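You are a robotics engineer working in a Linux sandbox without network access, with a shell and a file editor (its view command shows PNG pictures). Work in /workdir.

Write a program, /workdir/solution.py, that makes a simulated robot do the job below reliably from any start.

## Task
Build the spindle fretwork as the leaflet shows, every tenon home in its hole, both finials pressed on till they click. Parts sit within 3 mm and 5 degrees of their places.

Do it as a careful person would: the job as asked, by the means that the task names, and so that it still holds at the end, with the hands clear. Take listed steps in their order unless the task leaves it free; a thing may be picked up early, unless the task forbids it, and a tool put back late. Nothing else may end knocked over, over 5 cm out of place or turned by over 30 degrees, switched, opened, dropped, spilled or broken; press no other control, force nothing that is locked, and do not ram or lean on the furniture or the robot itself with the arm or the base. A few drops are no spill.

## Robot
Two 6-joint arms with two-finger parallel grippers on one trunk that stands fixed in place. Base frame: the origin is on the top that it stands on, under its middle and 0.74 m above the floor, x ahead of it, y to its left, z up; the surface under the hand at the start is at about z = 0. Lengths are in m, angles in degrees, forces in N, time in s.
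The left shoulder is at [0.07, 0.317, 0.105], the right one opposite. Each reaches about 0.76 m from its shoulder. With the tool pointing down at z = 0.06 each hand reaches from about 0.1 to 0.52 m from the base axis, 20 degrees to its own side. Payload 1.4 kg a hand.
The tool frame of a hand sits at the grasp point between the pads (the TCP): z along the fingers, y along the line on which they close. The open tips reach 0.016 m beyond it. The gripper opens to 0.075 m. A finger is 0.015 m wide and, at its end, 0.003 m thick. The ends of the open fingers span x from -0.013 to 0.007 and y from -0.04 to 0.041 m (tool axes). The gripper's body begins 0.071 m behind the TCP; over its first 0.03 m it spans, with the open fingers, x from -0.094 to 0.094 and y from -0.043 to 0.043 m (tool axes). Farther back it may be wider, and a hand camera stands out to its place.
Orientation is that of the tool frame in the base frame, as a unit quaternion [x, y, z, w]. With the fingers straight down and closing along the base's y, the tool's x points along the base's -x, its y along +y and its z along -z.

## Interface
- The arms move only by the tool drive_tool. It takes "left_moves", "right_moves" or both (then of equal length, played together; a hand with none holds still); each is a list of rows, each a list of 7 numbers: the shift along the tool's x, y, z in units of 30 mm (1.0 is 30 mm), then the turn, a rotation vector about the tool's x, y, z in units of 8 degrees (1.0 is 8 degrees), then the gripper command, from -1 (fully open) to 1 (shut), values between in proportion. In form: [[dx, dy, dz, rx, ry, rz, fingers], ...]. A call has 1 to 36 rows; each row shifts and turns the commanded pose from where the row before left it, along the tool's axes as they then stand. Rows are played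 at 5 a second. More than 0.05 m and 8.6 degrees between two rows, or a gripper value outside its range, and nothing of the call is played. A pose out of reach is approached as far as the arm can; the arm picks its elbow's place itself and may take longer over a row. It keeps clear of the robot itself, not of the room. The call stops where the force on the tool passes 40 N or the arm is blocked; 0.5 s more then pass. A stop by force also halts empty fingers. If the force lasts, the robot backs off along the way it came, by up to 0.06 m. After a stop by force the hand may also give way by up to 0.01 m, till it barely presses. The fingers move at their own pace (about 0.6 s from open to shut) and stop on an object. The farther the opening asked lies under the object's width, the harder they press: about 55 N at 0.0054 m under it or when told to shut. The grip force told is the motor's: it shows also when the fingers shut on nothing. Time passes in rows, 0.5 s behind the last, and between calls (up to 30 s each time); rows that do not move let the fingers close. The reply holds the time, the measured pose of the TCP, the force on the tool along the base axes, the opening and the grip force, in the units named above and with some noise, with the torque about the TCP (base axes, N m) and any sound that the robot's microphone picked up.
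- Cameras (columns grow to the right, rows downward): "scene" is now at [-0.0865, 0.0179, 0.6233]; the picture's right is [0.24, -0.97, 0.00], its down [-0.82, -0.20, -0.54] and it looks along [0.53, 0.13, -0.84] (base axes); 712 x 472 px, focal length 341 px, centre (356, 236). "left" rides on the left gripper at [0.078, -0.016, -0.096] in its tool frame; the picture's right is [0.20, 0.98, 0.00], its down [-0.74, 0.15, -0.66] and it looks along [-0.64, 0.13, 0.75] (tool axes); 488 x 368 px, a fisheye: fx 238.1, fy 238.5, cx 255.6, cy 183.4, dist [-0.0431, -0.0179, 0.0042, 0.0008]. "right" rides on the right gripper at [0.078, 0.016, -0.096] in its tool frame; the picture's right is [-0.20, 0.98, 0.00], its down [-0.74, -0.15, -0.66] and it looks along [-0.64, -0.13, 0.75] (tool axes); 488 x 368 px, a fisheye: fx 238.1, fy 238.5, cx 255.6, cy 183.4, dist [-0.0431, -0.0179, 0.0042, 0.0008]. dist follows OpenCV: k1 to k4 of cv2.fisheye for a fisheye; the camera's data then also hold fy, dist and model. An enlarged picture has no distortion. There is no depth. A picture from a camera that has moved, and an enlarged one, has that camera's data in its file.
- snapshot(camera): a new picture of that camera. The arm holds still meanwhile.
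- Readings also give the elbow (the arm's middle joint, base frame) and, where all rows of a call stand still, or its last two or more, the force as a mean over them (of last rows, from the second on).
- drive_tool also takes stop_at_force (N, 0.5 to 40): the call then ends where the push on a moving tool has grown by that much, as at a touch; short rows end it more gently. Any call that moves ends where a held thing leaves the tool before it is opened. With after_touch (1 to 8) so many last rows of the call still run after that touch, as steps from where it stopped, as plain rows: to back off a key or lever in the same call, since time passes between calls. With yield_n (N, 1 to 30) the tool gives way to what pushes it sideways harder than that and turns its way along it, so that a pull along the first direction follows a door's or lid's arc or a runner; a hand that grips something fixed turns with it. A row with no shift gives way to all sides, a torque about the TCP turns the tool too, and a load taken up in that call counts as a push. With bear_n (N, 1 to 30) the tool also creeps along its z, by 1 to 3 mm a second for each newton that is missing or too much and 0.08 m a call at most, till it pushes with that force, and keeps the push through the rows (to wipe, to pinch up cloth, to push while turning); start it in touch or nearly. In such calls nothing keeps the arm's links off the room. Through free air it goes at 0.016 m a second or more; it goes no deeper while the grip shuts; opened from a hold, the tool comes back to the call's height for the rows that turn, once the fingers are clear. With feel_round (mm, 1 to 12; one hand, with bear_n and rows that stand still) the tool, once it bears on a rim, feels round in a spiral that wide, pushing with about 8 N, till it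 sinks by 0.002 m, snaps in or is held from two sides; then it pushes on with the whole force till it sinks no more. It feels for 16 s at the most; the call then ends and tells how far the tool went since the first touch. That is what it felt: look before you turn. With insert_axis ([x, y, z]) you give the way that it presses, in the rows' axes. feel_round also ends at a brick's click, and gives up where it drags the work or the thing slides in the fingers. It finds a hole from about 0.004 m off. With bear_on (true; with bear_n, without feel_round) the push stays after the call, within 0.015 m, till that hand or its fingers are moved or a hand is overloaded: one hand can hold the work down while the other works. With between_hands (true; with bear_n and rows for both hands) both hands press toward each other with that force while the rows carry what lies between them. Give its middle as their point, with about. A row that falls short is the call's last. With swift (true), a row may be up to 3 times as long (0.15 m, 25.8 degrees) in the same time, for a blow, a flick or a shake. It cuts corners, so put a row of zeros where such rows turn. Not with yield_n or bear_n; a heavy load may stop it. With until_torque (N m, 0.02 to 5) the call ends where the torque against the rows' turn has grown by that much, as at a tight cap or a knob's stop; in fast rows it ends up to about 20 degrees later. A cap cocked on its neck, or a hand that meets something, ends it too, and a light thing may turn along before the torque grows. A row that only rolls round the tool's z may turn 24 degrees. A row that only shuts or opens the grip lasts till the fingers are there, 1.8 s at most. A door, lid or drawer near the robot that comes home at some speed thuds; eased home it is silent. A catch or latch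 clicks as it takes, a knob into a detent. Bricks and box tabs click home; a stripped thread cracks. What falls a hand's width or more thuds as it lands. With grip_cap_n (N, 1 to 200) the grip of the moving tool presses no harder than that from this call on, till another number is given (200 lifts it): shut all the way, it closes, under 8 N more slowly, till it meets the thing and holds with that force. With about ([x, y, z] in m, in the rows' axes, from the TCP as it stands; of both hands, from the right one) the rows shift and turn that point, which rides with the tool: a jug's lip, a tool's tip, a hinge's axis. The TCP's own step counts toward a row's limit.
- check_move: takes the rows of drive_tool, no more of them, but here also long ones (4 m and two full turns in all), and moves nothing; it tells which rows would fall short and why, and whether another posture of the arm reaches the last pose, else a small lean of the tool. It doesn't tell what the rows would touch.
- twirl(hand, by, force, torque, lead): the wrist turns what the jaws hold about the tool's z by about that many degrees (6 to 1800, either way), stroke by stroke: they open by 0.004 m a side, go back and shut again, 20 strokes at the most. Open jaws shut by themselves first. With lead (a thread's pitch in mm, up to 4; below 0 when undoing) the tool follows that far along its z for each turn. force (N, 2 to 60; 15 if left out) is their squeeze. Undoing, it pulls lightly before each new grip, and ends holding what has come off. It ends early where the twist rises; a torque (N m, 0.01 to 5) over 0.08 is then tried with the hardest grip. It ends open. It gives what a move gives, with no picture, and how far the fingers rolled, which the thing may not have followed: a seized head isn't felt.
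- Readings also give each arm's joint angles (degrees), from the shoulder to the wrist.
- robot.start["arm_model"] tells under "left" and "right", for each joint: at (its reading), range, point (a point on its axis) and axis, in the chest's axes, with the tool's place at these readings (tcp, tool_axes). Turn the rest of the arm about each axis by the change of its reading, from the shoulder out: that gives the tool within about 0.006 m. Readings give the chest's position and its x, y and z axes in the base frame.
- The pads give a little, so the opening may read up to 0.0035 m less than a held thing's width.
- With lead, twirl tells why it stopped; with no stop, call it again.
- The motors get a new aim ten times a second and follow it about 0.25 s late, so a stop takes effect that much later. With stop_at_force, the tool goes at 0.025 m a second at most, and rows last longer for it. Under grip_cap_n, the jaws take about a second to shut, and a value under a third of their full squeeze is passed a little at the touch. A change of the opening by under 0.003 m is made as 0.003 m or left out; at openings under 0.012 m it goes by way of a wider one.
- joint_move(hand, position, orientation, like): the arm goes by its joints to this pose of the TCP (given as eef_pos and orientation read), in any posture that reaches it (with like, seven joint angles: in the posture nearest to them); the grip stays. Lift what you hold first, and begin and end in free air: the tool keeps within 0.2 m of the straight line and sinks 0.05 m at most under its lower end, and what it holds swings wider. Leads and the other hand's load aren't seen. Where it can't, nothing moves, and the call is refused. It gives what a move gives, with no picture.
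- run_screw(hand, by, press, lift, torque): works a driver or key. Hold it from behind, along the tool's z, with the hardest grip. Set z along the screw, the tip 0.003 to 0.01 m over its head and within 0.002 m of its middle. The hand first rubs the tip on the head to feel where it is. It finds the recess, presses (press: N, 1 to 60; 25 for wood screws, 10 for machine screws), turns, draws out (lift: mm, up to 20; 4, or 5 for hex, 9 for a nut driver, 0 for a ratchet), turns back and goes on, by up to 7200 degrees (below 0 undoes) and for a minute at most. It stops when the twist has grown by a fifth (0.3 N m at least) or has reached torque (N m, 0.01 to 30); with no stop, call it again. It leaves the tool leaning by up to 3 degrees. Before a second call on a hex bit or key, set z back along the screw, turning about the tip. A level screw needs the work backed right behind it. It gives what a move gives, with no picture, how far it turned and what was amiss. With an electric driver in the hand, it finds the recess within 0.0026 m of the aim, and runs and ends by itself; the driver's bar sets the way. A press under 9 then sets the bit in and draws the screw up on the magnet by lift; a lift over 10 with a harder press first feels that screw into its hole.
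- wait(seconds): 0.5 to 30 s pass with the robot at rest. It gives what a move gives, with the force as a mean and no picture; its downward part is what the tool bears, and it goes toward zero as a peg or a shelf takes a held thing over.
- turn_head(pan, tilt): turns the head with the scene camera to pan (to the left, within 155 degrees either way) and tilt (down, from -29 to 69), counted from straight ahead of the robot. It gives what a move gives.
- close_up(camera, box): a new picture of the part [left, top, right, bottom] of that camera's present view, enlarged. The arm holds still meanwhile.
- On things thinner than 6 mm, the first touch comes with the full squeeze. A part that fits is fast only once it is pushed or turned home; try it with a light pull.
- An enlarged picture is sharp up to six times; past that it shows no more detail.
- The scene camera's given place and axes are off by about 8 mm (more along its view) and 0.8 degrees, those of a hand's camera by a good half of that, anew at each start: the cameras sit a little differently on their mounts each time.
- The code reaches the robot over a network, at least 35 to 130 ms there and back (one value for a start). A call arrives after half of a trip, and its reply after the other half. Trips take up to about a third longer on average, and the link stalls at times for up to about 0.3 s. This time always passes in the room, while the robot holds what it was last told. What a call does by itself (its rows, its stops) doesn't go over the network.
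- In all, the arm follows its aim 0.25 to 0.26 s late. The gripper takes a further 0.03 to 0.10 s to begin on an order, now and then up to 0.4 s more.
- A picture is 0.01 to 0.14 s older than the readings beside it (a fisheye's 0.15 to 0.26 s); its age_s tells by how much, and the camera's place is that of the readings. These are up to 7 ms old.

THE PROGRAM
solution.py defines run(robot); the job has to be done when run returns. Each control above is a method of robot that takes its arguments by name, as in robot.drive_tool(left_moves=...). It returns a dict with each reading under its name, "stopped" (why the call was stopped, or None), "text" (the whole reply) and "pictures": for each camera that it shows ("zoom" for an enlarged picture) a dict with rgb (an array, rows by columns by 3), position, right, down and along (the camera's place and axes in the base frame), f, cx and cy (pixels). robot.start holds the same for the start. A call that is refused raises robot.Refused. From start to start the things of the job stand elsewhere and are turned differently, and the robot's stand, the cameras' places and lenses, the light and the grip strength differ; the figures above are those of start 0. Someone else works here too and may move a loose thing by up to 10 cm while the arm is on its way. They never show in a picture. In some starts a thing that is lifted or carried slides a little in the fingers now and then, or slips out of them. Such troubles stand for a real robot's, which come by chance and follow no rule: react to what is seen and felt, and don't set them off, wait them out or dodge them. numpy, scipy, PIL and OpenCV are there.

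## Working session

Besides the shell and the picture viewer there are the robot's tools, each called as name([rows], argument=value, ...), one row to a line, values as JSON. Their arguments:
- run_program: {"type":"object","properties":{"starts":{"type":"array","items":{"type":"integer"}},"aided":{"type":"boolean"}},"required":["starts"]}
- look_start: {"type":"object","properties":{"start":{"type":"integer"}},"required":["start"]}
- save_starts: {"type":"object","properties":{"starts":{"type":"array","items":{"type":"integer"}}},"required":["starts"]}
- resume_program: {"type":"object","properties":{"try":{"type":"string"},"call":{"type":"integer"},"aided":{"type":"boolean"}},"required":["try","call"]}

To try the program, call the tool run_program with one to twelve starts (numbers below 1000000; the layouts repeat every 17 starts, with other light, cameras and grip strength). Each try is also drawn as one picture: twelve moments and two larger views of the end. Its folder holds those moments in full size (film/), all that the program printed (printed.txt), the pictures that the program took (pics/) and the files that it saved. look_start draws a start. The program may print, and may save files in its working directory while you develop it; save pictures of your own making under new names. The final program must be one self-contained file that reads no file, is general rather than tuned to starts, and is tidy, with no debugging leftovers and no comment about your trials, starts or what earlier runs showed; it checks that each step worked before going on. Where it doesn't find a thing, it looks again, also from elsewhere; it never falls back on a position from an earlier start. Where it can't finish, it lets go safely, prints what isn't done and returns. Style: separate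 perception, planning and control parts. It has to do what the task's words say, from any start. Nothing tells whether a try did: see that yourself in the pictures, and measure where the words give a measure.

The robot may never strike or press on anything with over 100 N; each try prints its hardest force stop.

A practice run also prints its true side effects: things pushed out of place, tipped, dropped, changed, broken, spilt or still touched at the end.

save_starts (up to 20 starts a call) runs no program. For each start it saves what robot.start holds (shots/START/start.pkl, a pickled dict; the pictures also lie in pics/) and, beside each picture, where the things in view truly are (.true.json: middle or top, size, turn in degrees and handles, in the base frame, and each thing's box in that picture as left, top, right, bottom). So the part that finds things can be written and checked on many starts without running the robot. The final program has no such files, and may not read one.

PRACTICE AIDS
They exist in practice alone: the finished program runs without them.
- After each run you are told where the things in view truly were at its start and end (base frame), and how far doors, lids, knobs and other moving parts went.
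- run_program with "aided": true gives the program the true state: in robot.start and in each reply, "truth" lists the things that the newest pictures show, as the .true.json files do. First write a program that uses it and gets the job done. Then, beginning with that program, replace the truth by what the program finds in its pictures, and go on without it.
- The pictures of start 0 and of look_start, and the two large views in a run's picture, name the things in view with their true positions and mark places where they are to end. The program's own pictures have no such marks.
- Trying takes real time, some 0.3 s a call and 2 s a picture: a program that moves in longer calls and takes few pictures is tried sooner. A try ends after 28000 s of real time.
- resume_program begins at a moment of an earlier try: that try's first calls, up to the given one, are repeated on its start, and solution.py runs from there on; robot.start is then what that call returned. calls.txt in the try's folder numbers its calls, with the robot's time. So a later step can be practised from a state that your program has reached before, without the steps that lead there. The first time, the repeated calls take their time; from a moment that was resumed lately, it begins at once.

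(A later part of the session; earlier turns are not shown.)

```bash
cd /workdir && cat src/a_geometry.py src/e_control.py
```

```text
"""Builds the spindle fretwork: posts, spindles, dowels, balls, top rail, finials.

Parts of this file: geometry, arm model, perception, planning, control, the job.
Lengths are in metres and angles in radians unless a name says otherwise.
Poses are 4 x 4 matrices; small changes of pose are (shift, rotation vector).
"""
import collections
import copy
import functools
import itertools

import cv2
import numpy as np
from scipy.spatial import ConvexHull
from scipy.spatial.distance import cdist
from scipy.spatial.transform import Rotation

# ======================================================================================
# Geometry
# ======================================================================================

MM = 1e-3
DEG = np.pi / 180
UP = np.array([0.0, 0.0, 1.0])
OUTLINE, CREASE, RIM, GREY = range(4)


def unit(v):
    return v / (np.linalg.norm(v, axis=-1, keepdims=True) + 1e-12)


def heading(angle):
    return np.array([np.cos(angle), np.sin(angle), 0.0])


def rot_x(a):
    c, s = np.cos(a), np.sin(a)
    return np.array([[1, 0, 0], [0, c, -s], [0, s, c]])


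def rot_y(a):
    c, s = np.cos(a), np.sin(a)
    return np.array([[c, 0, s], [0, 1, 0], [-s, 0, c]])


def rot_z(a):
    c, s = np.cos(a), np.sin(a)
    return np.array([[c, -s, 0], [s, c, 0], [0, 0, 1]])


def rot_exp(w):
    return cv2.Rodrigues(np.array(w, float))[0]


def rot_log(R):
    w = 0.5 * np.array([R[2, 1] - R[1, 2], R[0, 2] - R[2, 0], R[1, 0] - R[0, 1]])
    sine, cosine = np.linalg.norm(w), (np.trace(R) - 1) / 2
    if cosine < -0.9:
        return Rotation.from_matrix(R).as_rotvec()
    return w if sine < 1e-9 else w * np.arctan2(sine, cosine) / sine


def angle_between(a, b):
    return np.arctan2(np.linalg.norm(np.cross(a, b)), np.dot(a, b))


def rot_onto(a, b):
    """The shortest turn that takes direction a to direction b."""
    axis = np.cross(a, b)
    if np.linalg.norm(axis) < 1e-9:
        axis = np.cross(a, [0.6, 0.8, 0.0]) + np.cross(a, [0.0, 0.0, 0.1])
    return rot_exp(unit(axis) * angle_between(a, b))


def pose(R=None, p=None):
    T = np.eye(4)
    if R is not None:
        T[:3, :3] = R
    if p is not None:
        T[:3, 3] = p
    return T


def inverse(T):
    return pose(T[:3, :3].T, -T[:3, :3].T @ T[:3, 3])


def carry(T, points):
    return np.asarray(points, float) @ T[:3, :3].T + T[:3, 3]


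def pose_exp(change):
    return pose(rot_exp(change[3:]), change[:3])


def pose_log(T):
    return np.r_[T[:3, 3], rot_log(T[:3, :3])]


def shifted(T, shift):
    return pose(T[:3, :3], T[:3, 3] + shift)


def blend(A, B, t):
    turn = rot_log(A[:3, :3].T @ B[:3, :3])
    return pose(A[:3, :3] @ rot_exp(t * turn), (1 - t) * A[:3, 3] + t * B[:3, 3])


def stride(a, b):
    """The size of a move between two poses, with turns counted at a hand's length."""
    change = pose_log(inverse(a) @ b)
    return max(np.linalg.norm(change[:3]), 0.25 * np.linalg.norm(change[3:]))


def spread(shift, turn):
    """Covariance of a pose from its deviations in mm and degrees (one or three of each)."""
    return np.diag(np.r_[np.ones(3) * shift * MM, np.ones(3) * turn * DEG] ** 2)


def respread(cov, T):
    """Covariance of pose F @ T, given that of pose F."""
    R, p = T[:3, :3], T[:3, 3]
    A = np.zeros((6, 6))
    A[:3, :3] = A[3:, 3:] = R.T
    A[:3, 3:] = R.T @ np.cross(np.eye(3), p).T
    return A @ cov @ A.T


class Turned:
    """A solid of revolution about z. The profile (radius, height; mm) runs counter-clockwise."""

    CELL = 0.25 * MM
    BORDER = 25 * MM

    def __init__(self, profile):
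        self.profile = np.array(profile, float) * MM
        self.steps = np.diff(self.profile, axis=0)
        self.normals = unit(self.steps[:, ::-1] * [1, -1])
        self.radius = self.profile[:, 0].max()
        self.low, self.high = self.profile[:, 1].min(), self.profile[:, 1].max()
        self.middle = np.array([0, 0, (self.low + self.high) / 2])
        self.reach = np.hypot(self.radius, (self.high - self.low) / 2)
        self.field = self._distance_field()

    def _distance_field(self):
        r, h = np.meshgrid(np.arange(0, self.radius + self.BORDER, self.CELL),
                           np.arange(self.low - self.BORDER, self.high + self.BORDER, self.CELL))
        nearest, inside = np.full(r.shape, np.inf), np.zeros(r.shape, bool)
        for (r0, h0), (dr, dh) in zip(self.profile, self.steps):
            t = np.clip(((r - r0) * dr + (h - h0) * dh) / (dr * dr + dh * dh), 0, 1)
            nearest = np.minimum(nearest, np.hypot(r - r0 - t * dr, h - h0 - t * dh))
            if dh:
                inside ^= ((h0 > h) != (h0 + dh > h)) & (r < r0 + (h - h0) * dr / dh)
        return np.where(inside, -nearest, nearest)

    def distance(self, points):
        r = np.hypot(points[..., 0], points[..., 1]) / self.CELL
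        h = (points[..., 2] - self.low + self.BORDER) / self.CELL
        col = np.clip(np.rint(r), 0, self.field.shape[1] - 1)
        row = np.clip(np.rint(h), 0, self.field.shape[0] - 1)
        return self.field[row.astype(int), col.astype(int)] + 0.8 * self.CELL * np.hypot(r - col, h - row)

    def hides(self, eye, points, margin):
        """Which points have their line of sight to the eye cut by this solid, grown by margin."""
        ray, size = eye - points, self.radius + max(margin, 0)
        a = (ray[:, :2] ** 2).sum(1) + 1e-12
        mid = -(ray[:, :2] * points[:, :2]).sum(1) / a
        half = np.sqrt(np.maximum(mid ** 2 - ((points[:, :2] ** 2).sum(1) - size ** 2) / a, 0))
        ends = (np.array([self.low - margin, self.high + margin]) - points[:, 2:]) / (ray[:, 2:] + 1e-12)
        first = np.maximum(np.maximum(mid - half, ends.min(1)), 2 * max(margin, 0) / np.linalg.norm(ray, axis=1))
        last = np.minimum(np.minimum(mid + half, ends.max(1)), 1)
        hit = last > first
        t = first[hit, None] + (last - first)[hit, None] * np.linspace(0.02, 0.98, 20)
        hit[hit] = self.distance(points[hit, None] + t[..., None] * ray[hit, None]).min(1, initial=1) < margin
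        return hit

    def contour(self, eye, step):
        """Edge points seen from the eye: (points, tangents, outward directions, kinds)."""
        away, bearing = max(np.hypot(eye[0], eye[1]), 1e-6), np.arctan2(eye[1], eye[0])
        count, ring = len(self.steps), np.allclose(self.profile[0], self.profile[-1])
        pieces = []

        def spin(rh, angles):
            return np.c_[rh[..., 0] * np.cos(angles), rh[..., 0] * np.sin(angles), rh[..., 1] + 0 * angles]

        for i, (start, run, normal) in enumerate(zip(self.profile, self.steps, self.normals)):
            if normal[0] > 0.05:
                cosine = (normal @ start - normal[1] * eye[2]) / (normal[0] * away)
                n = max(1, round(np.linalg.norm(run) / step))
                for side in (-1, 1) if abs(cosine) < 0.97 else ():
                    angles = np.full(n, bearing + side * np.arccos(cosine))
                    along = start + run * ((np.arange(n) + 0.5) / n)[:, None]
                    pieces.append((spin(along, angles), spin(run, angles), spin(normal, angles), np.full(n, OUTLINE)))
            if i == 0 and not ring:
                continue
            before = self.normals[(i - 1) % count]
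            bend = np.arctan2(before[0] * normal[1] - before[1] * normal[0], before @ normal)
            n = max(12, round(2 * np.pi * start[0] / step))
            angles = (np.arange(n) + 0.5) * 2 * np.pi / n
            sight = np.c_[away * np.cos(angles) - start[0], np.full(n, eye[2] - start[1])]
            facing = sight @ np.array([before, normal]).T > 0
            bore = min(before[0], normal[0]) < -0.95
            outline = (facing[:, 0] != facing[:, 1]) & (bend > 0)
            crease = facing.all(1) & (bend > 0) & (bore or bend > 60 * DEG)
            keep = outline | crease
            angles = angles[keep] + bearing
            outward = np.array([-1.0, 0.0]) if bore else before + normal
            kinds = np.where(bore, RIM, np.where(outline[keep], OUTLINE, CREASE))
            pieces.append((spin(start, angles), spin(np.array([1.0, 0.0]), angles + np.pi / 2),
                           spin(outward, angles), kinds))
        pieces = [np.concatenate(column) for column in zip(*pieces)]
        seen = ~self.hides(eye, pieces[0], -0.3 * MM)
        return [column[seen] for column in pieces]

    def spheres(self):
        """Balls (x, y, z, radius) that stand in for the solid in clearance checks."""
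        heights = np.linspace(self.low + 4 * MM, self.high - 4 * MM, max(2, int((self.high - self.low) / (8 * MM))))
        probes = np.c_[np.full(len(heights), self.radius), 0 * heights, heights]
        return np.c_[probes * UP, self.radius - np.maximum(self.distance(probes), 0)]


class Convex:
    """The convex hull of some corners."""

    def __init__(self, corners):
        self.corners = np.array(corners, float)
        self.faces = np.unique(ConvexHull(self.corners).equations.round(7), axis=0)
        self.middle = (self.corners.min(0) + self.corners.max(0)) / 2
        self.reach = np.linalg.norm(self.corners - self.middle, axis=1).max()

    def distance(self, points):
        return (points @ self.faces[:, :3].T + self.faces[:, 3]).max(-1)

    def hides(self, eye, points, margin):
        ray = eye - points
        height = points @ self.faces[:, :3].T + self.faces[:, 3] - margin
        slope = ray @ self.faces[:, :3].T + 1e-12
        t = -height / slope
        first = np.maximum(np.where(slope < 0, t, 0).max(1), 4 * max(margin, 0) / np.linalg.norm(ray, axis=1))
        return np.minimum(np.where(slope > 0, t, 1).min(1), 1) > first


class Bar(Convex):
    """A block, long in x, with its origin under its middle and a row of holes in its top."""

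    def __init__(self, size, holes=(), bore=0.0):
        self.size = np.array(size, float) * MM
        self.half = self.size / 2
        self.holes = np.array([[x * MM, 0, self.size[2]] for x in holes]).reshape(-1, 3)
        self.bore = bore * MM
        super().__init__(np.array(list(itertools.product((-1, 1), (-1, 1), (0, 2)))) * self.half)

    def distance(self, points):
        beyond = np.abs(points - self.middle) - self.half
        return np.linalg.norm(np.maximum(beyond, 0), axis=-1) + np.minimum(beyond.max(-1), 0)

    def contour(self, eye, step):
        axes, sight, pieces = np.eye(3), eye - self.middle, []
        for a, sb, sc in itertools.product(range(3), (-1, 1), (-1, 1)):
            b, c = (a + 1) % 3, (a + 2) % 3
            facing = int(sb * sight[b] > self.half[b]) + int(sc * sight[c] > self.half[c])
            n = max(4, round(self.size[a] / step / (2 if a == 0 else 1))) if facing else 0
            outward = sb * axes[b] + sc * axes[c]
            along = ((np.arange(n) + 0.5) / n * 2 - 1)[:, None] * axes[a]
            pieces.append((self.middle + (along + outward) * self.half, np.tile(axes[a], (n, 1)),
                           np.tile(outward, (n, 1)), np.full(n, OUTLINE if facing == 1 else CREASE)))
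        n = max(12, round(2 * np.pi * self.bore / step))
        spokes = np.array([heading(a) for a in np.arange(n) * 2 * np.pi / n])
        for hole in self.holes if sight[2] > self.half[2] else ():
            pieces.append((hole + self.bore * spokes, np.cross(UP, spokes), -spokes, np.full(n, RIM)))
        return [np.concatenate(column) for column in zip(*pieces)]

    def spheres(self):
        r = self.half[2]
        grid = itertools.product(np.linspace(r - self.half[0], self.half[0] - r, 25), (r - self.half[1], 0, self.half[1] - r))
        return np.array([[x, y, r, r] for x, y in grid])


class Jaws:
    """The outline of both open fingers in the tool's frame, as the hand's camera sees it; corners are those of one (mm)."""

    def __init__(self, corners):
        self.corners = [np.array(corners) * (1, sign, 1) * MM for sign in (-1, 1)]
        self.middle, self.reach = np.zeros(3), 50 * MM

    def contour(self, eye, step):
        pieces = []
        for corners in self.corners:
            for start, end in zip(corners, corners[1:]):
                n = max(2, round(np.linalg.norm(end - start) / step / (1 if end[2] + start[2] > 0 else 2)))
                points = start + (end - start) * ((np.arange(n) + 0.5) / n)[:, None]
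                pieces.append((points, np.tile(unit(end - start), (n, 1)), points - corners.mean(0), np.full(n, GREY)))
        return [np.concatenate(column) for column in zip(*pieces)]


class Cloud:
    """A set of balls (x, y, z, radius)."""

    def __init__(self, balls):
        self.balls = np.asarray(balls, float)
        self.middle = self.balls[:, :3].mean(0)
        self.reach = (np.linalg.norm(self.balls[:, :3] - self.middle, axis=1) + self.balls[:, 3]).max()

    def distance(self, points):
        return (cdist(points, self.balls[:, :3]) - self.balls[:, 3]).min(1)

    def hides(self, eye, points, margin):
        rays, centres = unit(points - eye), self.balls[:, :3] - eye
        along = rays @ centres.T
        near = (centres ** 2).sum(1) - along ** 2 < (self.balls[:, 3] + margin) ** 2
        return (near & (along > 0) & (along < np.linalg.norm(points - eye, axis=1)[:, None])).any(1)


# The kit. Rods have their origin at the lower shoulder, balls in the middle, finials at the mouth.
TENON = [(0, -19), (3.3, -19), (5, -16), (5, 0)]
TIP = [(4.9, 138), (2.5, 142.8), (0, 142.8)]


def dowel_shape(collar):
    return Turned(TENON + [(8.8, 0), (8.8, 8.2), (6.5, 13.7), (6.5, collar - 6), (9.5, collar - 2), (9.5, collar),
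                           (5, collar)] + TIP)


SHAPES = {
    "post": Turned(TENON + [(14, 0), (14, 26), (9, 33.4), (12.4, 50), (12.4, 80), (9, 97), (14, 104.2), (14, 130),
                            (4.7, 130), (4.7, 155), (2.4, 160), (0, 160)]),
    "spindle": Turned(TENON + [(8.6, 0), (8.8, 12.3), (6, 18.3), (11.5, 40), (6, 87.7), (9, 96.6), (7, 103.8), (7, 129),
                               (5, 129)] + TIP),
    "low dowel": dowel_shape(30),
    "high dowel": dowel_shape(72),
    "ball": Turned([(5.3, -11.5), (6.8, -13)] + [(15 * np.cos(a), 15 * np.sin(a)) for a in np.linspace(-60, 60, 11) * DEG]
                   + [(6.8, 13), (5.3, 11.5), (5.3, -11.5)]),
    "finial": Turned([(0, 14), (5.2, 14), (5.2, 1), (6.2, 0), (12, 0), (12, 12.3), (8, 16), (12, 24.4), (9, 33.7), (1.2, 41),
                      (0, 41)]),
    "bottom rail": Bar((350, 70, 24), range(-150, 151, 50), 5.3),
    "top rail": Bar((350, 40, 18), range(-150, 151, 50), 5.5),
    "rack": Bar((260, 60, 26), (-99, -33, 33, 99), 5.3),
    "fingers": Jaws([(-44.8, 39.2, -28), (-6.9, 37.2, 14.3), (4.4, 37.8, 16.7), (6.4, 39.8, 15), (5.8, 44.9, -11.4),
                     (6.1, 57.3, -42)]),
}
RODS = ("post", "spindle", "low dowel", "high dowel")


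# ======================================================================================
# Control
# ======================================================================================

ROW_SHIFT, ROW_TURN, MOST_ROWS = 30 * MM, 8 * DEG, 36
FAINT_FORCE, CLEAR_FORCE, FORCE_STEP = 3.0, 5.0, 2.5
SINKING = 0.22 * MM  # how much lower than it is the tool reads for each newton that it bears


class Hand:
    """Moves one arm and its fingers. Poses handed to it are true poses of the tool in the table's frame."""

    def __init__(self, robot, world, side):
        self.robot, self.world, self.side = robot, world, side
        self.arm, self.camera = world.arms[side], world.cameras[side]
        self.fingers, self.reply, self.snaps, self.rng = -1.0, robot.start, 0, np.random.default_rng(0)
        self.errand, self.risen = None, False

    def held(self):
        return next(iter(self.world.all_on(self.arm)), None)

    def play(self, readings, rest=1, start=None, **options):
        """Drives from the present reading through further ones, a row each, and rests for some rows."""
        poses = [self.arm.reading() if start is None else start] + list(readings)
        changes = [pose_log(inverse(a) @ b) for a, b in zip(poses, poses[1:])] + [np.zeros(6)] * rest
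        rows = [[*map(float, change / np.repeat([ROW_SHIFT, ROW_TURN], 3)), self.fingers] for change in changes]
        for first in range(0, len(rows), MOST_ROWS):
            try:
                self.reply = self.robot.drive_tool(**{self.side + "_moves": rows[first:first + MOST_ROWS]}, **options)
            except self.robot.Refused as refusal:
                raise Trouble("a move was refused: %s" % refusal) from refusal
            for arm in self.world.arms.values():
                arm.moved_to(arm.read_tool(self.reply))
                arm.gap = self.reply[arm.side + "_finger_gap"]
            self.snaps += any(word in self.reply["text"].partition("heard")[2] for word in ("snap", "click"))
            if self.reply["stopped"]:
                raise Trouble("the %s arm was stopped: %s" % (self.side, self.reply["stopped"]))
            if "would meet" in self.reply["text"]:
                self.shun_errand()
                raise Trouble("the %s arm would come too near the robot itself" % self.side)

    def shun_errand(self):
        """Makes further plans keep away from the pose that this hand last set out for."""
        if self.errand is not None:
            self.world.failures.append((self.arm, self.errand))

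    def set_fingers(self, gap):
        order = float(np.clip(1 - 2 * gap / WIDEST_GAP, -1, 1))
        if order != self.fingers:
            self.fingers = order
            self.play([], rest=3)

    def reading_at(self, T):
        joints = self.arm.joints_at(T)
        if joints is None or joint_room(self.side, joints) < -1.5 * DEG:
            raise Trouble("the %s arm cannot reach that pose" % self.side)
        return tool_pose(self.side, joints)

    def glide(self, T, step=8 * MM, rest=1):
        """Goes straight to a pose nearby."""
        start, end = self.arm.reading(), self.reading_at(T)
        count = 1 + int(stride(start, end) / step)
        self.play([blend(start, end, k / count) for k in range(1, count + 1)], rest)

    def miss(self, T, point):
        """How far a point that rides on the tool is from where pose T would have it."""
        return carry(self.arm.pose(), point) - carry(T, point)

    def force(self):
        """The upward force on the tool, as the motors tell it."""
        return self.reply.get(self.side + "_mean force", self.reply[self.side + "_ft_force"])[2]

    def settle(self, T, tolerance=0.7 * MM, points=((0, 0, 0),), step=8 * MM):
        """Glides to a pose and makes up for what the soft joints fall short of, unless something is in the way."""
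        for _ in range(4):
            self.glide(T, step)
            if np.linalg.norm(self.miss(T, points) * [1, 1, 0.5], axis=1).max() < tolerance or self.force() > 7:
                break

    def give(self, point):
        """How far each joint yields to a newton of upward force at a point of the tool."""
        lever = self.arm.reading()[:3, :3] @ point
        return joint_levers(self.side, self.arm.joints) @ np.r_[UP, np.cross(lever, UP)] / JOINT_STIFFNESS

    def reaim(self, aim, new_aim):
        """Changes the posture that the joints aim at, which under load is not the one they have."""
        new_aim = np.clip(new_aim, LOWEST - 2 * DEG, HIGHEST + 2 * DEG)
        poses = tool_pose(self.side, between(aim, new_aim, 3 * MM))
        self.play(poses[1:], 3, poses[0])
        return new_aim

    def push(self, seated, points, end, firm, most):
        """Lowers points of the tool toward a height above where the pose seated has them, and tells the height reached.

        It stops at a snap, at the force most, when it slips aside, or near the end once the force is by firm above that of
        sliding. To raise the force, the soft joints are aimed as far beyond their places as an upright load bends them back."""
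        self.play([], rest=3)
        idle, snaps, height = self.force(), self.snaps, self.miss(seated, points)[:, 2].max()
        step, more, drag, aim, patience = 1.5 * MM, 0.0, 0.0, self.arm.joints, 4
        for _ in range(50):
            goal = joints_for(self.side, self.reading_at(shifted(seated, (height - step) * UP)))
            give = self.give(np.mean(points, axis=0))
            aim = self.reaim(aim, aim + goal - self.arm.joints - give * min(more, 2.5 * DEG / np.linalg.norm(give)))
            miss, before = self.miss(seated, points), height
            height, aside = miss[:, 2].max(), np.linalg.norm(miss[:, :2], axis=1).max()
            force = self.force() - idle if self.force() - idle > FAINT_FORCE else 0.0
            lag = self.arm.reading()[2, 3] - tool_pose(self.side, aim + give * force)[2, 3]
            if force > most or lag > (10 + force) * MM or aside > 12 * MM or self.snaps > snaps:
                break
            if patience < 4 or height < end + 2 * MM and force > drag + firm or height + SINKING * force < end - 1.5 * MM:
                if aside < 1.3 * MM or not force or not patience:
                    break
                step, more, patience = 0.0, 0.0, patience - 1
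            elif before - height > max(0.6 * step, 1 * MM):
                drag = force if height > end + 3 * MM else drag
                step, more = min(max(1.5 * step, 1.5 * MM), 8 * MM, max(height - end + 1 * MM, 1.5 * MM)), 0.0
            else:
                step, more = (0.0, FORCE_STEP) if force > CLEAR_FORCE else (1.5 * MM, 0.0)
        if force or lag > 2 * MM:
            self.reaim(aim, self.arm.joints)
        return height + SINKING * force

    def withdraw(self, shift):
        """Shifts the tool that far, or as far as the arm can."""
        for share in (1, 0.75, 0.5, 0.25):
            T = shifted(self.arm.pose(), share * shift)
            joints = self.arm.joints_at(T)
            if joints is not None and joint_room(self.side, joints) > -1 * DEG:
                return self.glide(T, 6 * MM)

    def back_off(self, distance=BACK_OFF):
        self.withdraw(-distance * self.arm.pose()[:3, 2])

    def follow(self, route, obstacles):
        """Goes along a route of postures, slowly at its corners and where it is tight."""
        legs = [between(a, b, 3 * MM) for a, b in zip(route, route[1:])]
        path = np.concatenate([legs[0][:1]] + [leg[1:] for leg in legs])
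        poses = tool_pose(self.side, path)
        way = np.r_[0, np.cumsum([stride(a, b) for a, b in zip(poses, poses[1:])])]
        corners = way[np.r_[0, np.cumsum([len(leg) - 1 for leg in legs])]]
        pace = np.clip(obstacles.clearance(path)[0], 8 * MM, 32 * MM)
        pace = np.minimum(pace, np.sqrt((5 * MM) ** 2 + 14 * MM * np.abs(way[:, None] - corners).min(1)))
        times = np.r_[0, np.cumsum(np.diff(way) / pace[1:])]
        ticks = np.linspace(0, times[-1], 2 + int(times[-1]))[1:]
        self.play(tool_pose(self.side, np.array([np.interp(ticks, times, joint) for joint in path.T]).T))

    def travel_to(self, joints):
        if joint_travel(joints - self.arm.joints) > 5 * MM:
            obstacles = Obstacles(self.world, self.arm, self.arm.gap)
            self.follow(plan_route(obstacles, self.arm.joints, joints, self.rng), obstacles)

    def travel(self, T):
        self.errand = T
        self.travel_to(joints_for(self.side, self.reading_at(T)))

    def park(self):
        if joint_travel(PARKED[self.side] - self.arm.joints) > 30 * MM:
            self.travel_to(PARKED[self.side])

    def rise(self):
        """From the starting pose straight up, leaning the tool as the wrist needs it, to above all parts."""
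        if not self.risen:
            start, wrist, self.risen = self.arm.reading(), heading(self.arm.joints[0] + np.pi / 2), True
            self.play([pose(rot_exp(-wrist * np.interp(z, (0.14, 0.27), (0, 30 * DEG))) @ start[:3, :3], [*start[:2, 3], z])
                       for z in np.linspace(start[2, 3], 0.27, 12)[1:]])
```

```bash
cd /workdir && cat src/c2_belief.py src/c3_eyes.py src/f1_survey.py
```

```text
# ======================================================================================
# Perception: what the program believes
# ======================================================================================

class Unknown:
    """Six numbers that are being estimated: a pose or a set of joint angles."""

    def __init__(self, value, first_row):
        self.value, self.rows = value, np.arange(first_row, first_row + 6)

    def nudged(self, change):
        return self.value + change if self.value.ndim == 1 else self.value @ pose_exp(change)


class Table:
    """The frame that everything else is counted from."""

    unknowns = ()

    @staticmethod
    def pose():
        return np.eye(4)


TABLE = Table()


def relative(frame, other):
    """The pose of other as seen from frame."""
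    return inverse(frame.pose()) @ other.pose()


class Belief:
    """One Kalman filter over the errors of arms and cameras and the places of all things."""

    def __init__(self):
        self.unknowns, self.cov = [], np.zeros((0, 0))

    def add(self, value, cov):
        self.unknowns.append(Unknown(value, len(self.cov)))
        self.cov = np.pad(self.cov, (0, 6))
        self.loosen(self.unknowns[-1], cov)
        return self.unknowns[-1]

    def loosen(self, unknown, cov):
        self.cov[np.ix_(unknown.rows, unknown.rows)] += cov

    def fade(self, unknown, share, cov):
        """Keeps only that share of what is known; the rest returns to the covariance given."""
        self.cov[unknown.rows] *= share
        self.cov[:, unknown.rows] *= share
        self.loosen(unknown, (1 - share ** 2) * cov)

    def linearise(self, frame, other):
        """The relative pose of two frames and how it changes with each unknown."""
        T, slopes = relative(frame, other), np.zeros((6, len(self.cov)))
        back = inverse(T)
        for unknown in set(frame.unknowns) ^ set(other.unknowns):
            value = unknown.value
            for row, change in zip(unknown.rows, np.eye(6) * 1e-6):
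                unknown.value = unknown.nudged(change)
                slopes[:, row] = pose_log(back @ relative(frame, other)) / 1e-6
                unknown.value = value
        return T, slopes

    def predict(self, frame, other):
        T, slopes = self.linearise(frame, other)
        return T, slopes @ self.cov @ slopes.T

    def fuse(self, frame, other, anchor, information, pull):
        """Takes in a measurement of the relative pose, given as information and pull about the anchor pose."""
        before, total = [unknown.value for unknown in self.unknowns], np.zeros(len(self.cov))
        for _ in range(3):
            T, slopes = self.linearise(frame, other)
            gain = self.cov @ slopes.T @ np.linalg.inv(np.eye(6) + information @ slopes @ self.cov @ slopes.T)
            total = gain @ (pull - information @ (pose_log(inverse(anchor) @ T) - slopes @ total))
            for unknown, value in zip(self.unknowns, before):
                unknown.value = value
                unknown.value = unknown.nudged(total[unknown.rows])
        self.cov -= gain @ information @ slopes @ self.cov
        self.cov = (self.cov + self.cov.T) / 2

    def bring_down(self, frame, thing):
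        """Takes it as known that a thing stands at no height in that frame."""
        T, information = relative(frame, thing), np.diag([0, 0, 1, 0, 0, 0]) / (0.3 * MM) ** 2
        self.fuse(frame, thing, T, information, -T[2, 3] * information[2])

    def hand_over(self, thing, parent):
        """From now on the thing rides on another parent; it stays where it is."""
        thing.place.value, slopes = self.linearise(parent, thing)
        thing.parent = parent
        self.cov[thing.place.rows] = slopes @ self.cov
        self.cov[:, thing.place.rows] = self.cov @ slopes.T

    def set_down(self, thing, parent, place, cov):
        """Forgets where the thing was and takes it to be at that place on its parent."""
        thing.parent, thing.place.value = parent, place
        self.fade(thing.place, 0.0, cov)


class Thing:
    """A part or a rack, at some place on its parent: the table, another thing or a hand."""

    def __init__(self, kind, parent, place):
        self.kind, self.shape, self.parent, self.place = kind, SHAPES[kind], parent, place
        self.home, self.clicked, self.moved_aside, self.presses, self.balks = False, False, False, 0, 0

    @property
    def unknowns(self):
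        return self.parent.unknowns + (self.place,)

    def pose(self):
        return self.parent.pose() @ self.place.value

    def middle(self):
        return carry(self.pose(), self.shape.middle)

    def outline(self, low=-1.0):
        """Points in the table's frame that span the thing; of a rod, only from that height on."""
        shape = self.shape
        if isinstance(shape, Bar):
            points = itertools.product(np.linspace(-1, 1, 12) * shape.half[0], (-shape.half[1], shape.half[1]), (0, shape.size[2]))
        else:
            heights = np.linspace(max(low, shape.low), shape.high, 8)
            points = [shape.radius * heading(a * np.pi / 3) + height * UP for a in range(6) for height in heights]
        return carry(self.pose(), list(points))

    def ends(self):
        """The points of the thing's frame that lead the way into its seat."""
        return self.shape.holes[[0, -1]] * [1, 1, 0] if isinstance(self.shape, Bar) else self.shape.low * UP[None]

    def rides_on(self, frame):
        return self.parent is frame or isinstance(self.parent, Thing) and self.parent.rides_on(frame)


class Arm:
    """Where a tool truly is: its readings, plus joint offsets, a shifted foot and a drift that comes with moving."""

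    DRIFT = spread(1.4, 0.28)

    def __init__(self, belief, side, readings):
        self.belief, self.side, self.gap, self.learnt = belief, side, readings[side + "_finger_gap"], False
        self.offsets = belief.add(np.zeros(6), np.diag(np.array([1.0, 1.0, 1.2, 3.2, 1.8, 3.0]) * DEG) ** 2)
        self.foot = belief.add(pose(p=arm_foot(side)), spread((16, 7, 7), (0.35, 0.6, 0.1)))
        self.drift = belief.add(np.eye(4), self.DRIFT)
        self.unknowns = (self.offsets, self.foot, self.drift)
        # These errors largely cancel at the finger tips in a working posture.
        self.joints = AT_WORK
        belief.fuse(TABLE, self, self.pose(), np.diag([1, 1, 1, 0, 0, 0]) / (6 * MM) ** 2, np.zeros(6))
        self.joints = joints_for(side, self.read_tool(readings))

    def read_tool(self, readings):
        turn = Rotation.from_quat(readings[self.side + "_orientation"]).as_matrix()
        return pose(turn, readings[self.side + "_eef_pos"])

    def reading(self):
        return tool_pose(self.side, self.joints)

    def moved_to(self, reading):
        joints = joints_for(self.side, reading)
        if joints is not None:
            share = np.exp(-np.linalg.norm(joints - self.joints) / (45 * DEG))
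            self.drift.value = blend(np.eye(4), self.drift.value, share)
            self.belief.fade(self.drift, share, self.DRIFT)
            self.joints = joints

    def footing(self):
        return self.foot.value @ pose(p=-arm_foot(self.side))

    def pose(self):
        return self.footing() @ tool_pose(self.side, self.joints + self.offsets.value) @ self.drift.value

    def joints_at(self, T):
        """The joint readings at which the tool truly has pose T, or None."""
        joints = joints_for(self.side, inverse(self.footing()) @ T @ inverse(self.drift.value))
        return None if joints is None else joints - self.offsets.value

    def balls_at(self, joints, gap, load=()):
        centres, radii = arm_balls(self.side, joints + self.offsets.value, gap, load)
        return carry(self.footing(), centres), radii

    def body(self, joints=None):
        centres, radii = self.balls_at(self.joints if joints is None else joints, self.gap)
        return Cloud(np.c_[centres[0], radii])


class Camera:
    """A camera on a hand, or the scene camera on the table's frame, a little off its told place."""

    def __init__(self, belief, name, picture, parent):
        self.name, self.parent, self.lens = name, parent, picture
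        self.size = np.array(picture["rgb"].shape[1::-1])
        self.balance = None
        self.told = camera_pose(picture) if parent is TABLE else inverse(parent.reading()) @ camera_pose(picture)
        self.mount = belief.add(self.told, spread((6, 6, 13), 0.6) if parent is TABLE else spread((3.2, 3.2, 7), 0.35))
        self.unknowns = parent.unknowns + (self.mount,)
        self.fingers = None if parent is TABLE else Thing("fingers", parent, belief.add(np.eye(4), spread((0.4, 0.3, 0.7), 0.15)))

    def pose(self):
        return self.parent.pose() @ self.mount.value

    def pixels(self, points):
        """Where points of the camera's frame lie in its plain picture."""
        lens, aside = self.lens, np.linalg.norm(points[..., :2], axis=-1, keepdims=True) + 1e-9
        angle = np.arctan2(aside, points[..., 2:])
        if lens.get("model") == "fisheye":
            angle = np.minimum(angle, 80 * DEG)
            out = angle * (1 + sum(k * angle ** (2 * n + 2) for n, k in enumerate(lens["dist"])))
        else:
            out = np.tan(np.minimum(angle, 85 * DEG))
        return points[..., :2] / aside * out * lens["f"] + [lens["cx"], lens["cy"]]

    def covers(self, points):
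        pixels = self.pixels(points)
        ahead = points[..., 2] > np.cos(52 * DEG) * np.linalg.norm(points, axis=-1)
        return ((pixels > 2) & (pixels < self.size - 2)).all(-1) & ahead


class World:
    """The arms, the cameras, the things found so far, the spots that they have covered and the tool poses that failed."""

    def __init__(self, start):
        self.belief, self.things, self.ground, self.failures = Belief(), [], [], []
        self.arms = {side: Arm(self.belief, side, start) for side in SIDES}
        self.cameras = {name: Camera(self.belief, name, start["pictures"][name], self.arms.get(name, TABLE))
                        for name in ("scene", *SIDES)}

    def add(self, kind, parent, place, cov):
        self.things.append(Thing(kind, parent, self.belief.add(place, cov)))
        return self.things[-1]

    def forget(self, thing):
        self.things = [other for other in self.things if other is not thing and not other.rides_on(thing)]

    def carry_over(self, riders, old, new):
        """Puts what rode on a bar on that bar as it was found anew, which may be end for end; failing that, as it was."""
        if new is None:
            self.things.append(old)
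            new = old
        turn = pose(rot_z(np.pi if relative(old, new)[0, 0] < 0 else 0))
        for rider in riders:
            if rider.parent is old:
                rider.parent, rider.place.value = new, turn @ rider.place.value
        self.things += riders

    def all_of(self, *kinds):
        return [thing for thing in self.things if thing.kind in kinds]

    def all_on(self, parent):
        return [thing for thing in self.things if thing.parent is parent]

    def free_parts(self, kind):
        return [part for part in self.all_of(kind) if part.parent is TABLE or part.parent in self.all_of("rack")]

    def riders(self, frame):
        return [thing for thing in self.things if thing.rides_on(frame)]

    def screens(self, camera, but=None):
        """All that may block the view of that camera: (shape, pose in the camera's frame)."""
        back = inverse(camera.pose())
        return [(thing.shape, back @ thing.pose()) for thing in self.things if thing is not but] + self.arm_screens(camera)

    def arm_screens(self, camera):
        back, found = inverse(camera.pose()), []
        for arm in self.arms.values():
            if arm is camera.parent:
                found += [(hull, back @ arm.pose()) for hull in finger_hulls(arm.gap)]
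            else:
                found.append((arm.body(), back))
        return found


# ======================================================================================
# Perception: looking at known things
# ======================================================================================

CELL = 2.5 * MM
WORK_AREA = np.stack(np.meshgrid(np.arange(0.02, 0.58, CELL), np.arange(-0.36, 0.64, CELL), 0, indexing="ij"), -1)[:, :, 0]
IN_HOLE = spread((0.2, 0.2, 0.1), (0.2, 0.2, 0.01))
LEANING = respread(spread(0.1, (1.2, 1.2, 0)), pose(p=10 * MM * UP))


def on_table(shape, T, shift, turn):
    """The covariance of a shape at pose T that may have been slid (mm) and turned (degrees) on the table."""
    return respread(spread((shift, shift, 0), (0, 0, turn)), pose(T[:3, :3], -T[:3, :3] @ shape.middle))


def slid(thing, shift, turn):
    return on_table(thing.shape, thing.pose(), shift, turn)


def in_fingers(thing, shift, turn):
    """The covariance of a held thing that may have slid (mm) and swivelled (degrees) between the pads."""
    return respread(spread((shift, 0.05 * shift, shift), (0.1 * turn, turn, 0.1 * turn)), thing.place.value)


def unscreened(camera, points, chosen, screens):
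    """Those of the chosen points (table frame) that no screen hides from the camera."""
    points, chosen = carry(inverse(camera.pose()), points), chosen.copy()
    for screen, T in screens:
        local = carry(inverse(T), points[chosen])
        chosen[chosen] = ~screen.hides(inverse(T)[:3, 3], local, 4 * MM) & (screen.distance(local) > 4 * MM)
    return chosen


def verdict(sightings):
    """True if any view showed a thing, else False if one should have, else None."""
    return True if True in sightings else False if False in sightings else None


class Eyes:
    """Takes enlarged pictures and corrects the belief by them."""

    def __init__(self, robot, world):
        self.robot, self.world, self.belief = robot, world, world.belief

    def shoot(self, camera, points, pad=8 * MM):
        """An enlarged picture of those of the points (table frame) that the camera covers, or None."""
        points = carry(inverse(camera.pose()), np.reshape(points, (-1, 3)))
        points = points[camera.covers(points)]
        if not len(points):
            return None
        pixels, pad = camera.pixels(points), pad * camera.lens["f"] / np.linalg.norm(points, axis=1, keepdims=True)
        return self.shoot_box(camera, (pixels - pad).min(0), (pixels + pad).max(0))

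    def shoot_box(self, camera, low, high):
        middle, half = (low + high) / 2, np.maximum((high - low) / 2, camera.size / 16)
        box = np.r_[np.maximum(middle - half, 0), np.minimum(middle + half, camera.size)]
        picture = self.robot.close_up(camera=camera.name, box=[float(edge) for edge in box])["pictures"]["zoom"]
        if camera.balance is None:
            camera.balance = self.white_balance(View(picture, np.ones(3)), camera)
        return View(picture, camera.balance)

    def overview(self, camera):
        """A picture of as much of the work area as the camera has before it."""
        if camera.parent is TABLE:
            return self.shoot(camera, WORK_AREA[::10, ::10])
        return self.shoot_box(camera, camera.size * (0.22, 0), camera.size * (0.82, 0.66))

    @staticmethod
    def sample(view, camera, points):
        """The colours at a grid of points in the table's frame, and which of them lie within the view."""
        points = carry(inverse(camera.pose()), points)
        pixels = view.project(points)
        return view.read(view.rgb, pixels), view.holds(pixels) & (points[..., 2] > 0.05)

    def white_balance(self, view, camera):
        """The gains that make the table grey: it is what most of the lighter part of the work area shows."""
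        colours, shown = self.sample(view, camera, WORK_AREA[::3, ::3])
        shown = unscreened(camera, WORK_AREA[::3, ::3], shown, self.world.screens(camera))
        colours = colours[shown & (colours.max(-1) < 250)]
        if len(colours) < 50:
            return np.ones(3)
        lightness = colours.mean(1, keepdims=True) + 1
        return 1 / np.median((colours / lightness)[lightness[:, 0] >= np.percentile(lightness, 40)], axis=0)

    def fit(self, view, camera, thing, leeway=None):
        expected, cov = self.belief.predict(camera, thing)
        cov = cov + spread(0.3, 0.15) + (0 if leeway is None else leeway)
        return align(view, thing.shape, expected, cov, self.world.screens(camera, thing))

    def try_out(self, view, camera, parent, guesses, screens):
        """The fit of each guess (kind, place on the parent, covariance), none of which is taken into the belief."""
        base, base_cov = self.belief.predict(camera, parent)
        return [align(view, SHAPES[kind], base @ place, respread(base_cov, place) + cov + spread(0.3, 0.15), screens)
                for kind, place, cov in guesses]

    def accept(self, camera, thing, fit):
        """Takes a fit into the belief, allowing for what the shapes and the edges cannot tell exactly."""
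        sight = thing.shape.middle - inverse(fit.anchor)[:3, 3]
        floor = spread(0.08, 0.03 if isinstance(thing.shape, Bar) else 0.08 * 0.1 / thing.shape.reach)
        floor[:3, :3] += np.outer(sight, sight) * (0.0002 / thing.shape.reach ** 0.7) ** 2
        soften = np.linalg.inv(np.eye(6) + fit.information @ floor)
        self.belief.fuse(camera, thing, fit.anchor, soften @ fit.information, soften @ fit.pull)

    def observe(self, view, camera, thing, leeways=()):
        """Seeks the thing where it should be, then with each leeway. True or False: seen or not. None: out of sight."""
        fits = []
        for leeway, wider in itertools.zip_longest((None, *leeways), leeways):
            fit = self.fit(view, camera, thing, leeway)
            if not fit.in_sight:
                return None
            if fit.good:
                rival = fit if wider is None or fit.quality > 0.8 else self.fit(view, camera, thing, wider)
                if rival.good and rival.quality > fit.quality + 0.1:
                    fit, leeway = rival, wider
                if leeway is not None:
                    self.belief.loosen(thing.place, leeway)
                self.accept(camera, thing, fit)
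                return True
            fits.append(fit)
        if fits[0].fair and leeways and fits[0].quality > max(fit.quality for fit in fits) - 0.05:
            self.accept(camera, thing, fits[0])
            return True
        return False

    def observe_fingers(self, view, camera):
        """Finds how a hand's camera sits on its mount from the outline of the fully open fingers."""
        expected, cov = self.belief.predict(camera, camera.fingers)
        fit = align(view, camera.fingers.shape, expected, cov + spread(0.2, 0.1))
        if fit.good and fit.quality > 0.7:
            self.accept(camera, camera.fingers, fit)

    def observe_setting(self, view, camera, base, part):
        """Takes the bearings from the bar that a base stands on and from what it carries near a part; tells if any is seen."""
        if base is TABLE:
            return True
        while base.parent is not TABLE:
            base = base.parent
        riders = [rider for rider in self.world.riders(base) if rider is not part]
        riders.sort(key=lambda rider: rider.shape.distance(carry(inverse(rider.pose()), [part.middle()]))[0])
        sightings = {rider: self.observe(view, camera, rider) for rider in riders[:None if isinstance(part.shape, Bar) else 3]}
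        for thing in [base] + [rider for rider, seen in sightings.items() if seen is False]:
            leeways = [slid(base, 3, 2)] if thing is base else [LEANING] if thing.kind in RODS else []
            sightings[thing] = self.observe(view, camera, thing, leeways)
        return verdict(sightings.values())

    def gauge(self, view, camera, part, seat):
        """Finds how high above its seat a part stands. True or False: seen or plainly not there. None: cannot tell."""
        play = spread((0.3, 0.3, 3), (1.2, 1.2, 0.15))
        guesses = [(part.kind, shifted(seat.place, height * UP), play) for height in np.arange(0, seat.stroke + 3 * MM, 6 * MM)]
        fits = self.try_out(view, camera, seat.base, guesses, self.world.screens(camera, part))
        fit, (_, place, _) = max(zip(fits, guesses), key=lambda pair: pair[0].merit if pair[0].in_sight else 0)
        if fit.good and fit.quality > 0.62:
            self.belief.set_down(part, seat.base, place, play)
            self.accept(camera, part, fit)
            return True
        return False if fit.quality < 0.4 and all(fit.in_sight and fit.open_share > 0.4 for fit in fits) else None


# ======================================================================================
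# Control: looking around
# ======================================================================================

BARS = {"bottom rail": 1, "top rail": 1, "rack": 2}
KIT = collections.Counter(kind for kind, _ in STEPS)
TOUR = ((0, 35, 0.4), (35, 45, 0.3), (-30, 30, 0.3), (30, 45, 0.3), (-35, 55, 0.3), (20, 25, 0.35))


class Survey:
    """Moves the arms out of the scene camera's way, or their cameras about, to learn where everything is."""

    def __init__(self, robot):
        self.world = World(robot.start)
        self.eyes = Eyes(robot, self.world)
        self.finder, self.scene = Finder(self.eyes), self.world.cameras["scene"]
        self.hands = {side: Hand(robot, self.world, side) for side in SIDES}
        self.hand, self.unsorted = None, {}

    def park(self):
        """Clears the scene camera's view; a held part stays over the table, and the long top rail where it is."""
        for hand in sorted(self.hands.values(), key=lambda hand: hand is not self.hand):
            if hand.held() is None:
                hand.park()
            elif hand.held().kind != "top rail":
                hand.travel_to(np.r_[SIDES[hand.side] * 50 * DEG, TUCKED[1:]])

    def use(self, side):
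        """Makes way for that arm and, the first time, learns its errors."""
        for hand in self.hands.values():
            if hand.side != side:
                hand.park()
        self.hand = self.hands[side]
        if not self.hand.arm.learnt:
            self.learn_arm(self.hand)
            self.hand.arm.learnt = True
        return self.hand

    def sides_by_ease(self, target):
        """The arms to look at a spot with: the one that holds a part, else both, the handier one first."""
        return ([side for side, hand in self.hands.items() if hand.held()]
                or sorted(SIDES, key=lambda side: np.linalg.norm(target - arm_foot(side)) - 0.25 * self.world.arms[side].learnt))

    def view_from_hand(self, side, target, *wish):
        """Takes a hand to where its camera sees the target; gives that camera, or None if there is no such place."""
        hand = self.use(side)
        joints = plan_viewpoint(self.world, hand.arm, target, *wish)
        if joints is None:
            return None
        hand.travel_to(joints)
        return hand.camera

    def observe_bars(self, view, camera, target):
        bars = [bar for bar in self.world.all_on(TABLE) if bar.kind in BARS]
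        for bar in sorted(bars, key=lambda bar: np.linalg.norm(bar.middle() - target)):
            self.eyes.observe(view, camera, bar)

    def learn_arm(self, hand):
        """Finds the errors of an arm and its camera by looking at the nearest rails and racks from several sides."""
        bars = [bar.middle() for bar in self.world.all_on(TABLE) if bar.kind in BARS]
        bars.sort(key=lambda middle: np.linalg.norm(middle - arm_foot(hand.side)))
        for target, wish in zip(itertools.cycle(bars[:3]), TOUR):
            joints = plan_viewpoint(self.world, hand.arm, target, *wish)
            if joints is not None:
                hand.travel_to(joints)
                view = self.eyes.overview(hand.camera)
                self.eyes.observe_fingers(view, hand.camera)
                self.observe_bars(view, hand.camera, target)

    def outlooks(self, cells, unseen):
        """Cameras to look with: the scene camera with the arms in ever new places, and the hands' over the unseen cells."""
        yield self.scene
        self.park()
        yield self.scene
        spots = list(WORK_AREA[48::60, 40::64].reshape(-1, 3))
        for _ in range(14):
            interest = unseen * np.exp(np.minimum(Fence(self.world.ground).distance(cells), 0) / 0.08)
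            leads = self.finder.leads
            target = leads.pop(0) if leads else spots.pop(np.argmax((cdist(spots, cells) < 0.11) @ interest))
            camera = self.view_from_hand(self.sides_by_ease(target)[0], target, 0, 15, 0.35)
            if camera is not None:
                yield camera
                yield self.scene

    def search(self, wanted):
        """Looks from one place after another till at least that many things of each kind are known."""
        def missing():
            return [kind for kind, count in wanted.items() if len(self.world.all_of(kind)) < count]

        cells = WORK_AREA[::4, ::4].reshape(-1, 3) + 12 * MM * UP
        unseen, fresh = np.ones(len(cells)), np.ones(len(cells), bool)
        for camera in self.outlooks(cells, unseen) if missing() else ():
            covered = camera.covers(carry(inverse(camera.pose()), cells))
            shown = unscreened(camera, cells, covered, self.world.screens(camera))
            if camera is self.scene and (shown & fresh).sum() < 20:
                continue
            view = self.eyes.overview(camera)
            if camera is self.scene:
                fresh &= ~shown
            else:
                self.observe_bars(view, camera, camera.pose()[:3, 3])
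            unseen[shown & self.eyes.sample(view, camera, cells[None])[1][0]] *= 0.1
            self.find_bars(view, camera)
            self.finder.find_loose(view, camera, [kind for kind, count in KIT.items() if len(self.world.all_of(kind)) < count])
            if not missing():
                break

    def find_bars(self, view, camera):
        for kind, count in BARS.items():
            for _ in range(count - len(self.world.all_of(kind))):
                bar = self.finder.find_bar(view, camera, kind)
                if bar is not None and kind == "rack":
                    self.doubt_holes(bar)

    def doubt_holes(self, rack):
        """All holes of a rack are to be looked at; till then those that seem free count as holding the thickest rod."""
        for hole in free_holes(self.world, rack):
            self.world.add("post", rack, pose(p=hole), IN_HOLE)
        self.unsorted.update({rod: [] for rod in self.world.all_on(rack)})

    def doubt(self, part):
        """A part was not seen where it should be."""
        if part.parent in self.world.all_of("rack"):
            self.doubt_holes(part.parent)
        else:
            self.world.forget(part)

    def sort_rods(self):
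        """Looks at the racks from the side to tell what stands in their doubtful holes."""
        for rack in self.world.all_of("rack"):
            rods, target = [rod for rod in self.world.all_on(rack) if rod in self.unsorted], rack.middle() + 60 * MM * UP
            for side, tilt, offset in itertools.product(self.sides_by_ease(target), (50, 35), (0, 35)):
                if all(is_clear(self.unsorted[rod]) for rod in rods):
                    break
                outward, across = target - arm_foot(side), rack.pose()[:3, 1]
                swing = np.arctan(np.cross(outward, across)[2] / (outward @ across + 1e-9)) / DEG
                camera = self.view_from_hand(side, target, np.clip(swing, -55, 55) - np.sign(swing) * offset, tilt, 0.35)
                view = camera and self.eyes.shoot(camera, np.concatenate([thing.outline() for thing in (rack, *rods)]))
                if view and self.eyes.observe(view, camera, rack, [slid(rack, 3, 2)]):
                    for rod in rods:
                        self.unsorted[rod] += self.finder.rod_scores(view, camera, rod)
            if rods and not any(self.unsorted[rod] for rod in rods):
                self.world.forget(rack)
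                raise Trouble("a rack is not where it was")
            for rod in rods:
                kind = rod_kind(self.unsorted.pop(rod))
                self.world.forget(rod)
                if kind is not None:
                    self.world.add(kind, rack, rod.place.value, IN_HOLE)

    def check_on(self, thing):
        """Forgets a thing that is gone from its spot; a bottom rail that carries parts is only let go for a newly found one."""
        view = self.eyes.shoot(self.scene, thing.outline(), 25 * MM)
        if view and self.eyes.observe(view, self.scene, thing, [slid(thing, 3, 2), slid(thing, 10, 6)]) is False:
            riders = self.world.riders(thing)
            self.world.forget(thing)
            if riders and thing.kind == "bottom rail":
                self.world.carry_over(riders, thing, self.finder.find_bar(self.eyes.overview(self.scene), self.scene, thing.kind))

    def find_frame(self):
        """Checks on what lies on the table and seeks the rails and racks that are not known."""
        self.park()
        for thing in self.world.all_on(TABLE):
            self.check_on(thing)
        self.search(BARS)
        if not self.world.all_of("bottom rail"):
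            raise Trouble("the bottom rail is not to be found")

    def find_kit(self):
        """Seeks whatever else is missing of the kit."""
        self.use(self.hand.side if self.hand else self.sides_by_ease(self.world.all_of("bottom rail")[0].middle())[0])
        self.sort_rods()
        self.search(KIT)
        self.finder.leads.clear()
        if any(len(self.world.all_of(kind)) < KIT[kind] for kind in RODS):
            for rack in self.world.all_of("rack"):
                self.doubt_holes(rack)
        self.sort_rods()
```

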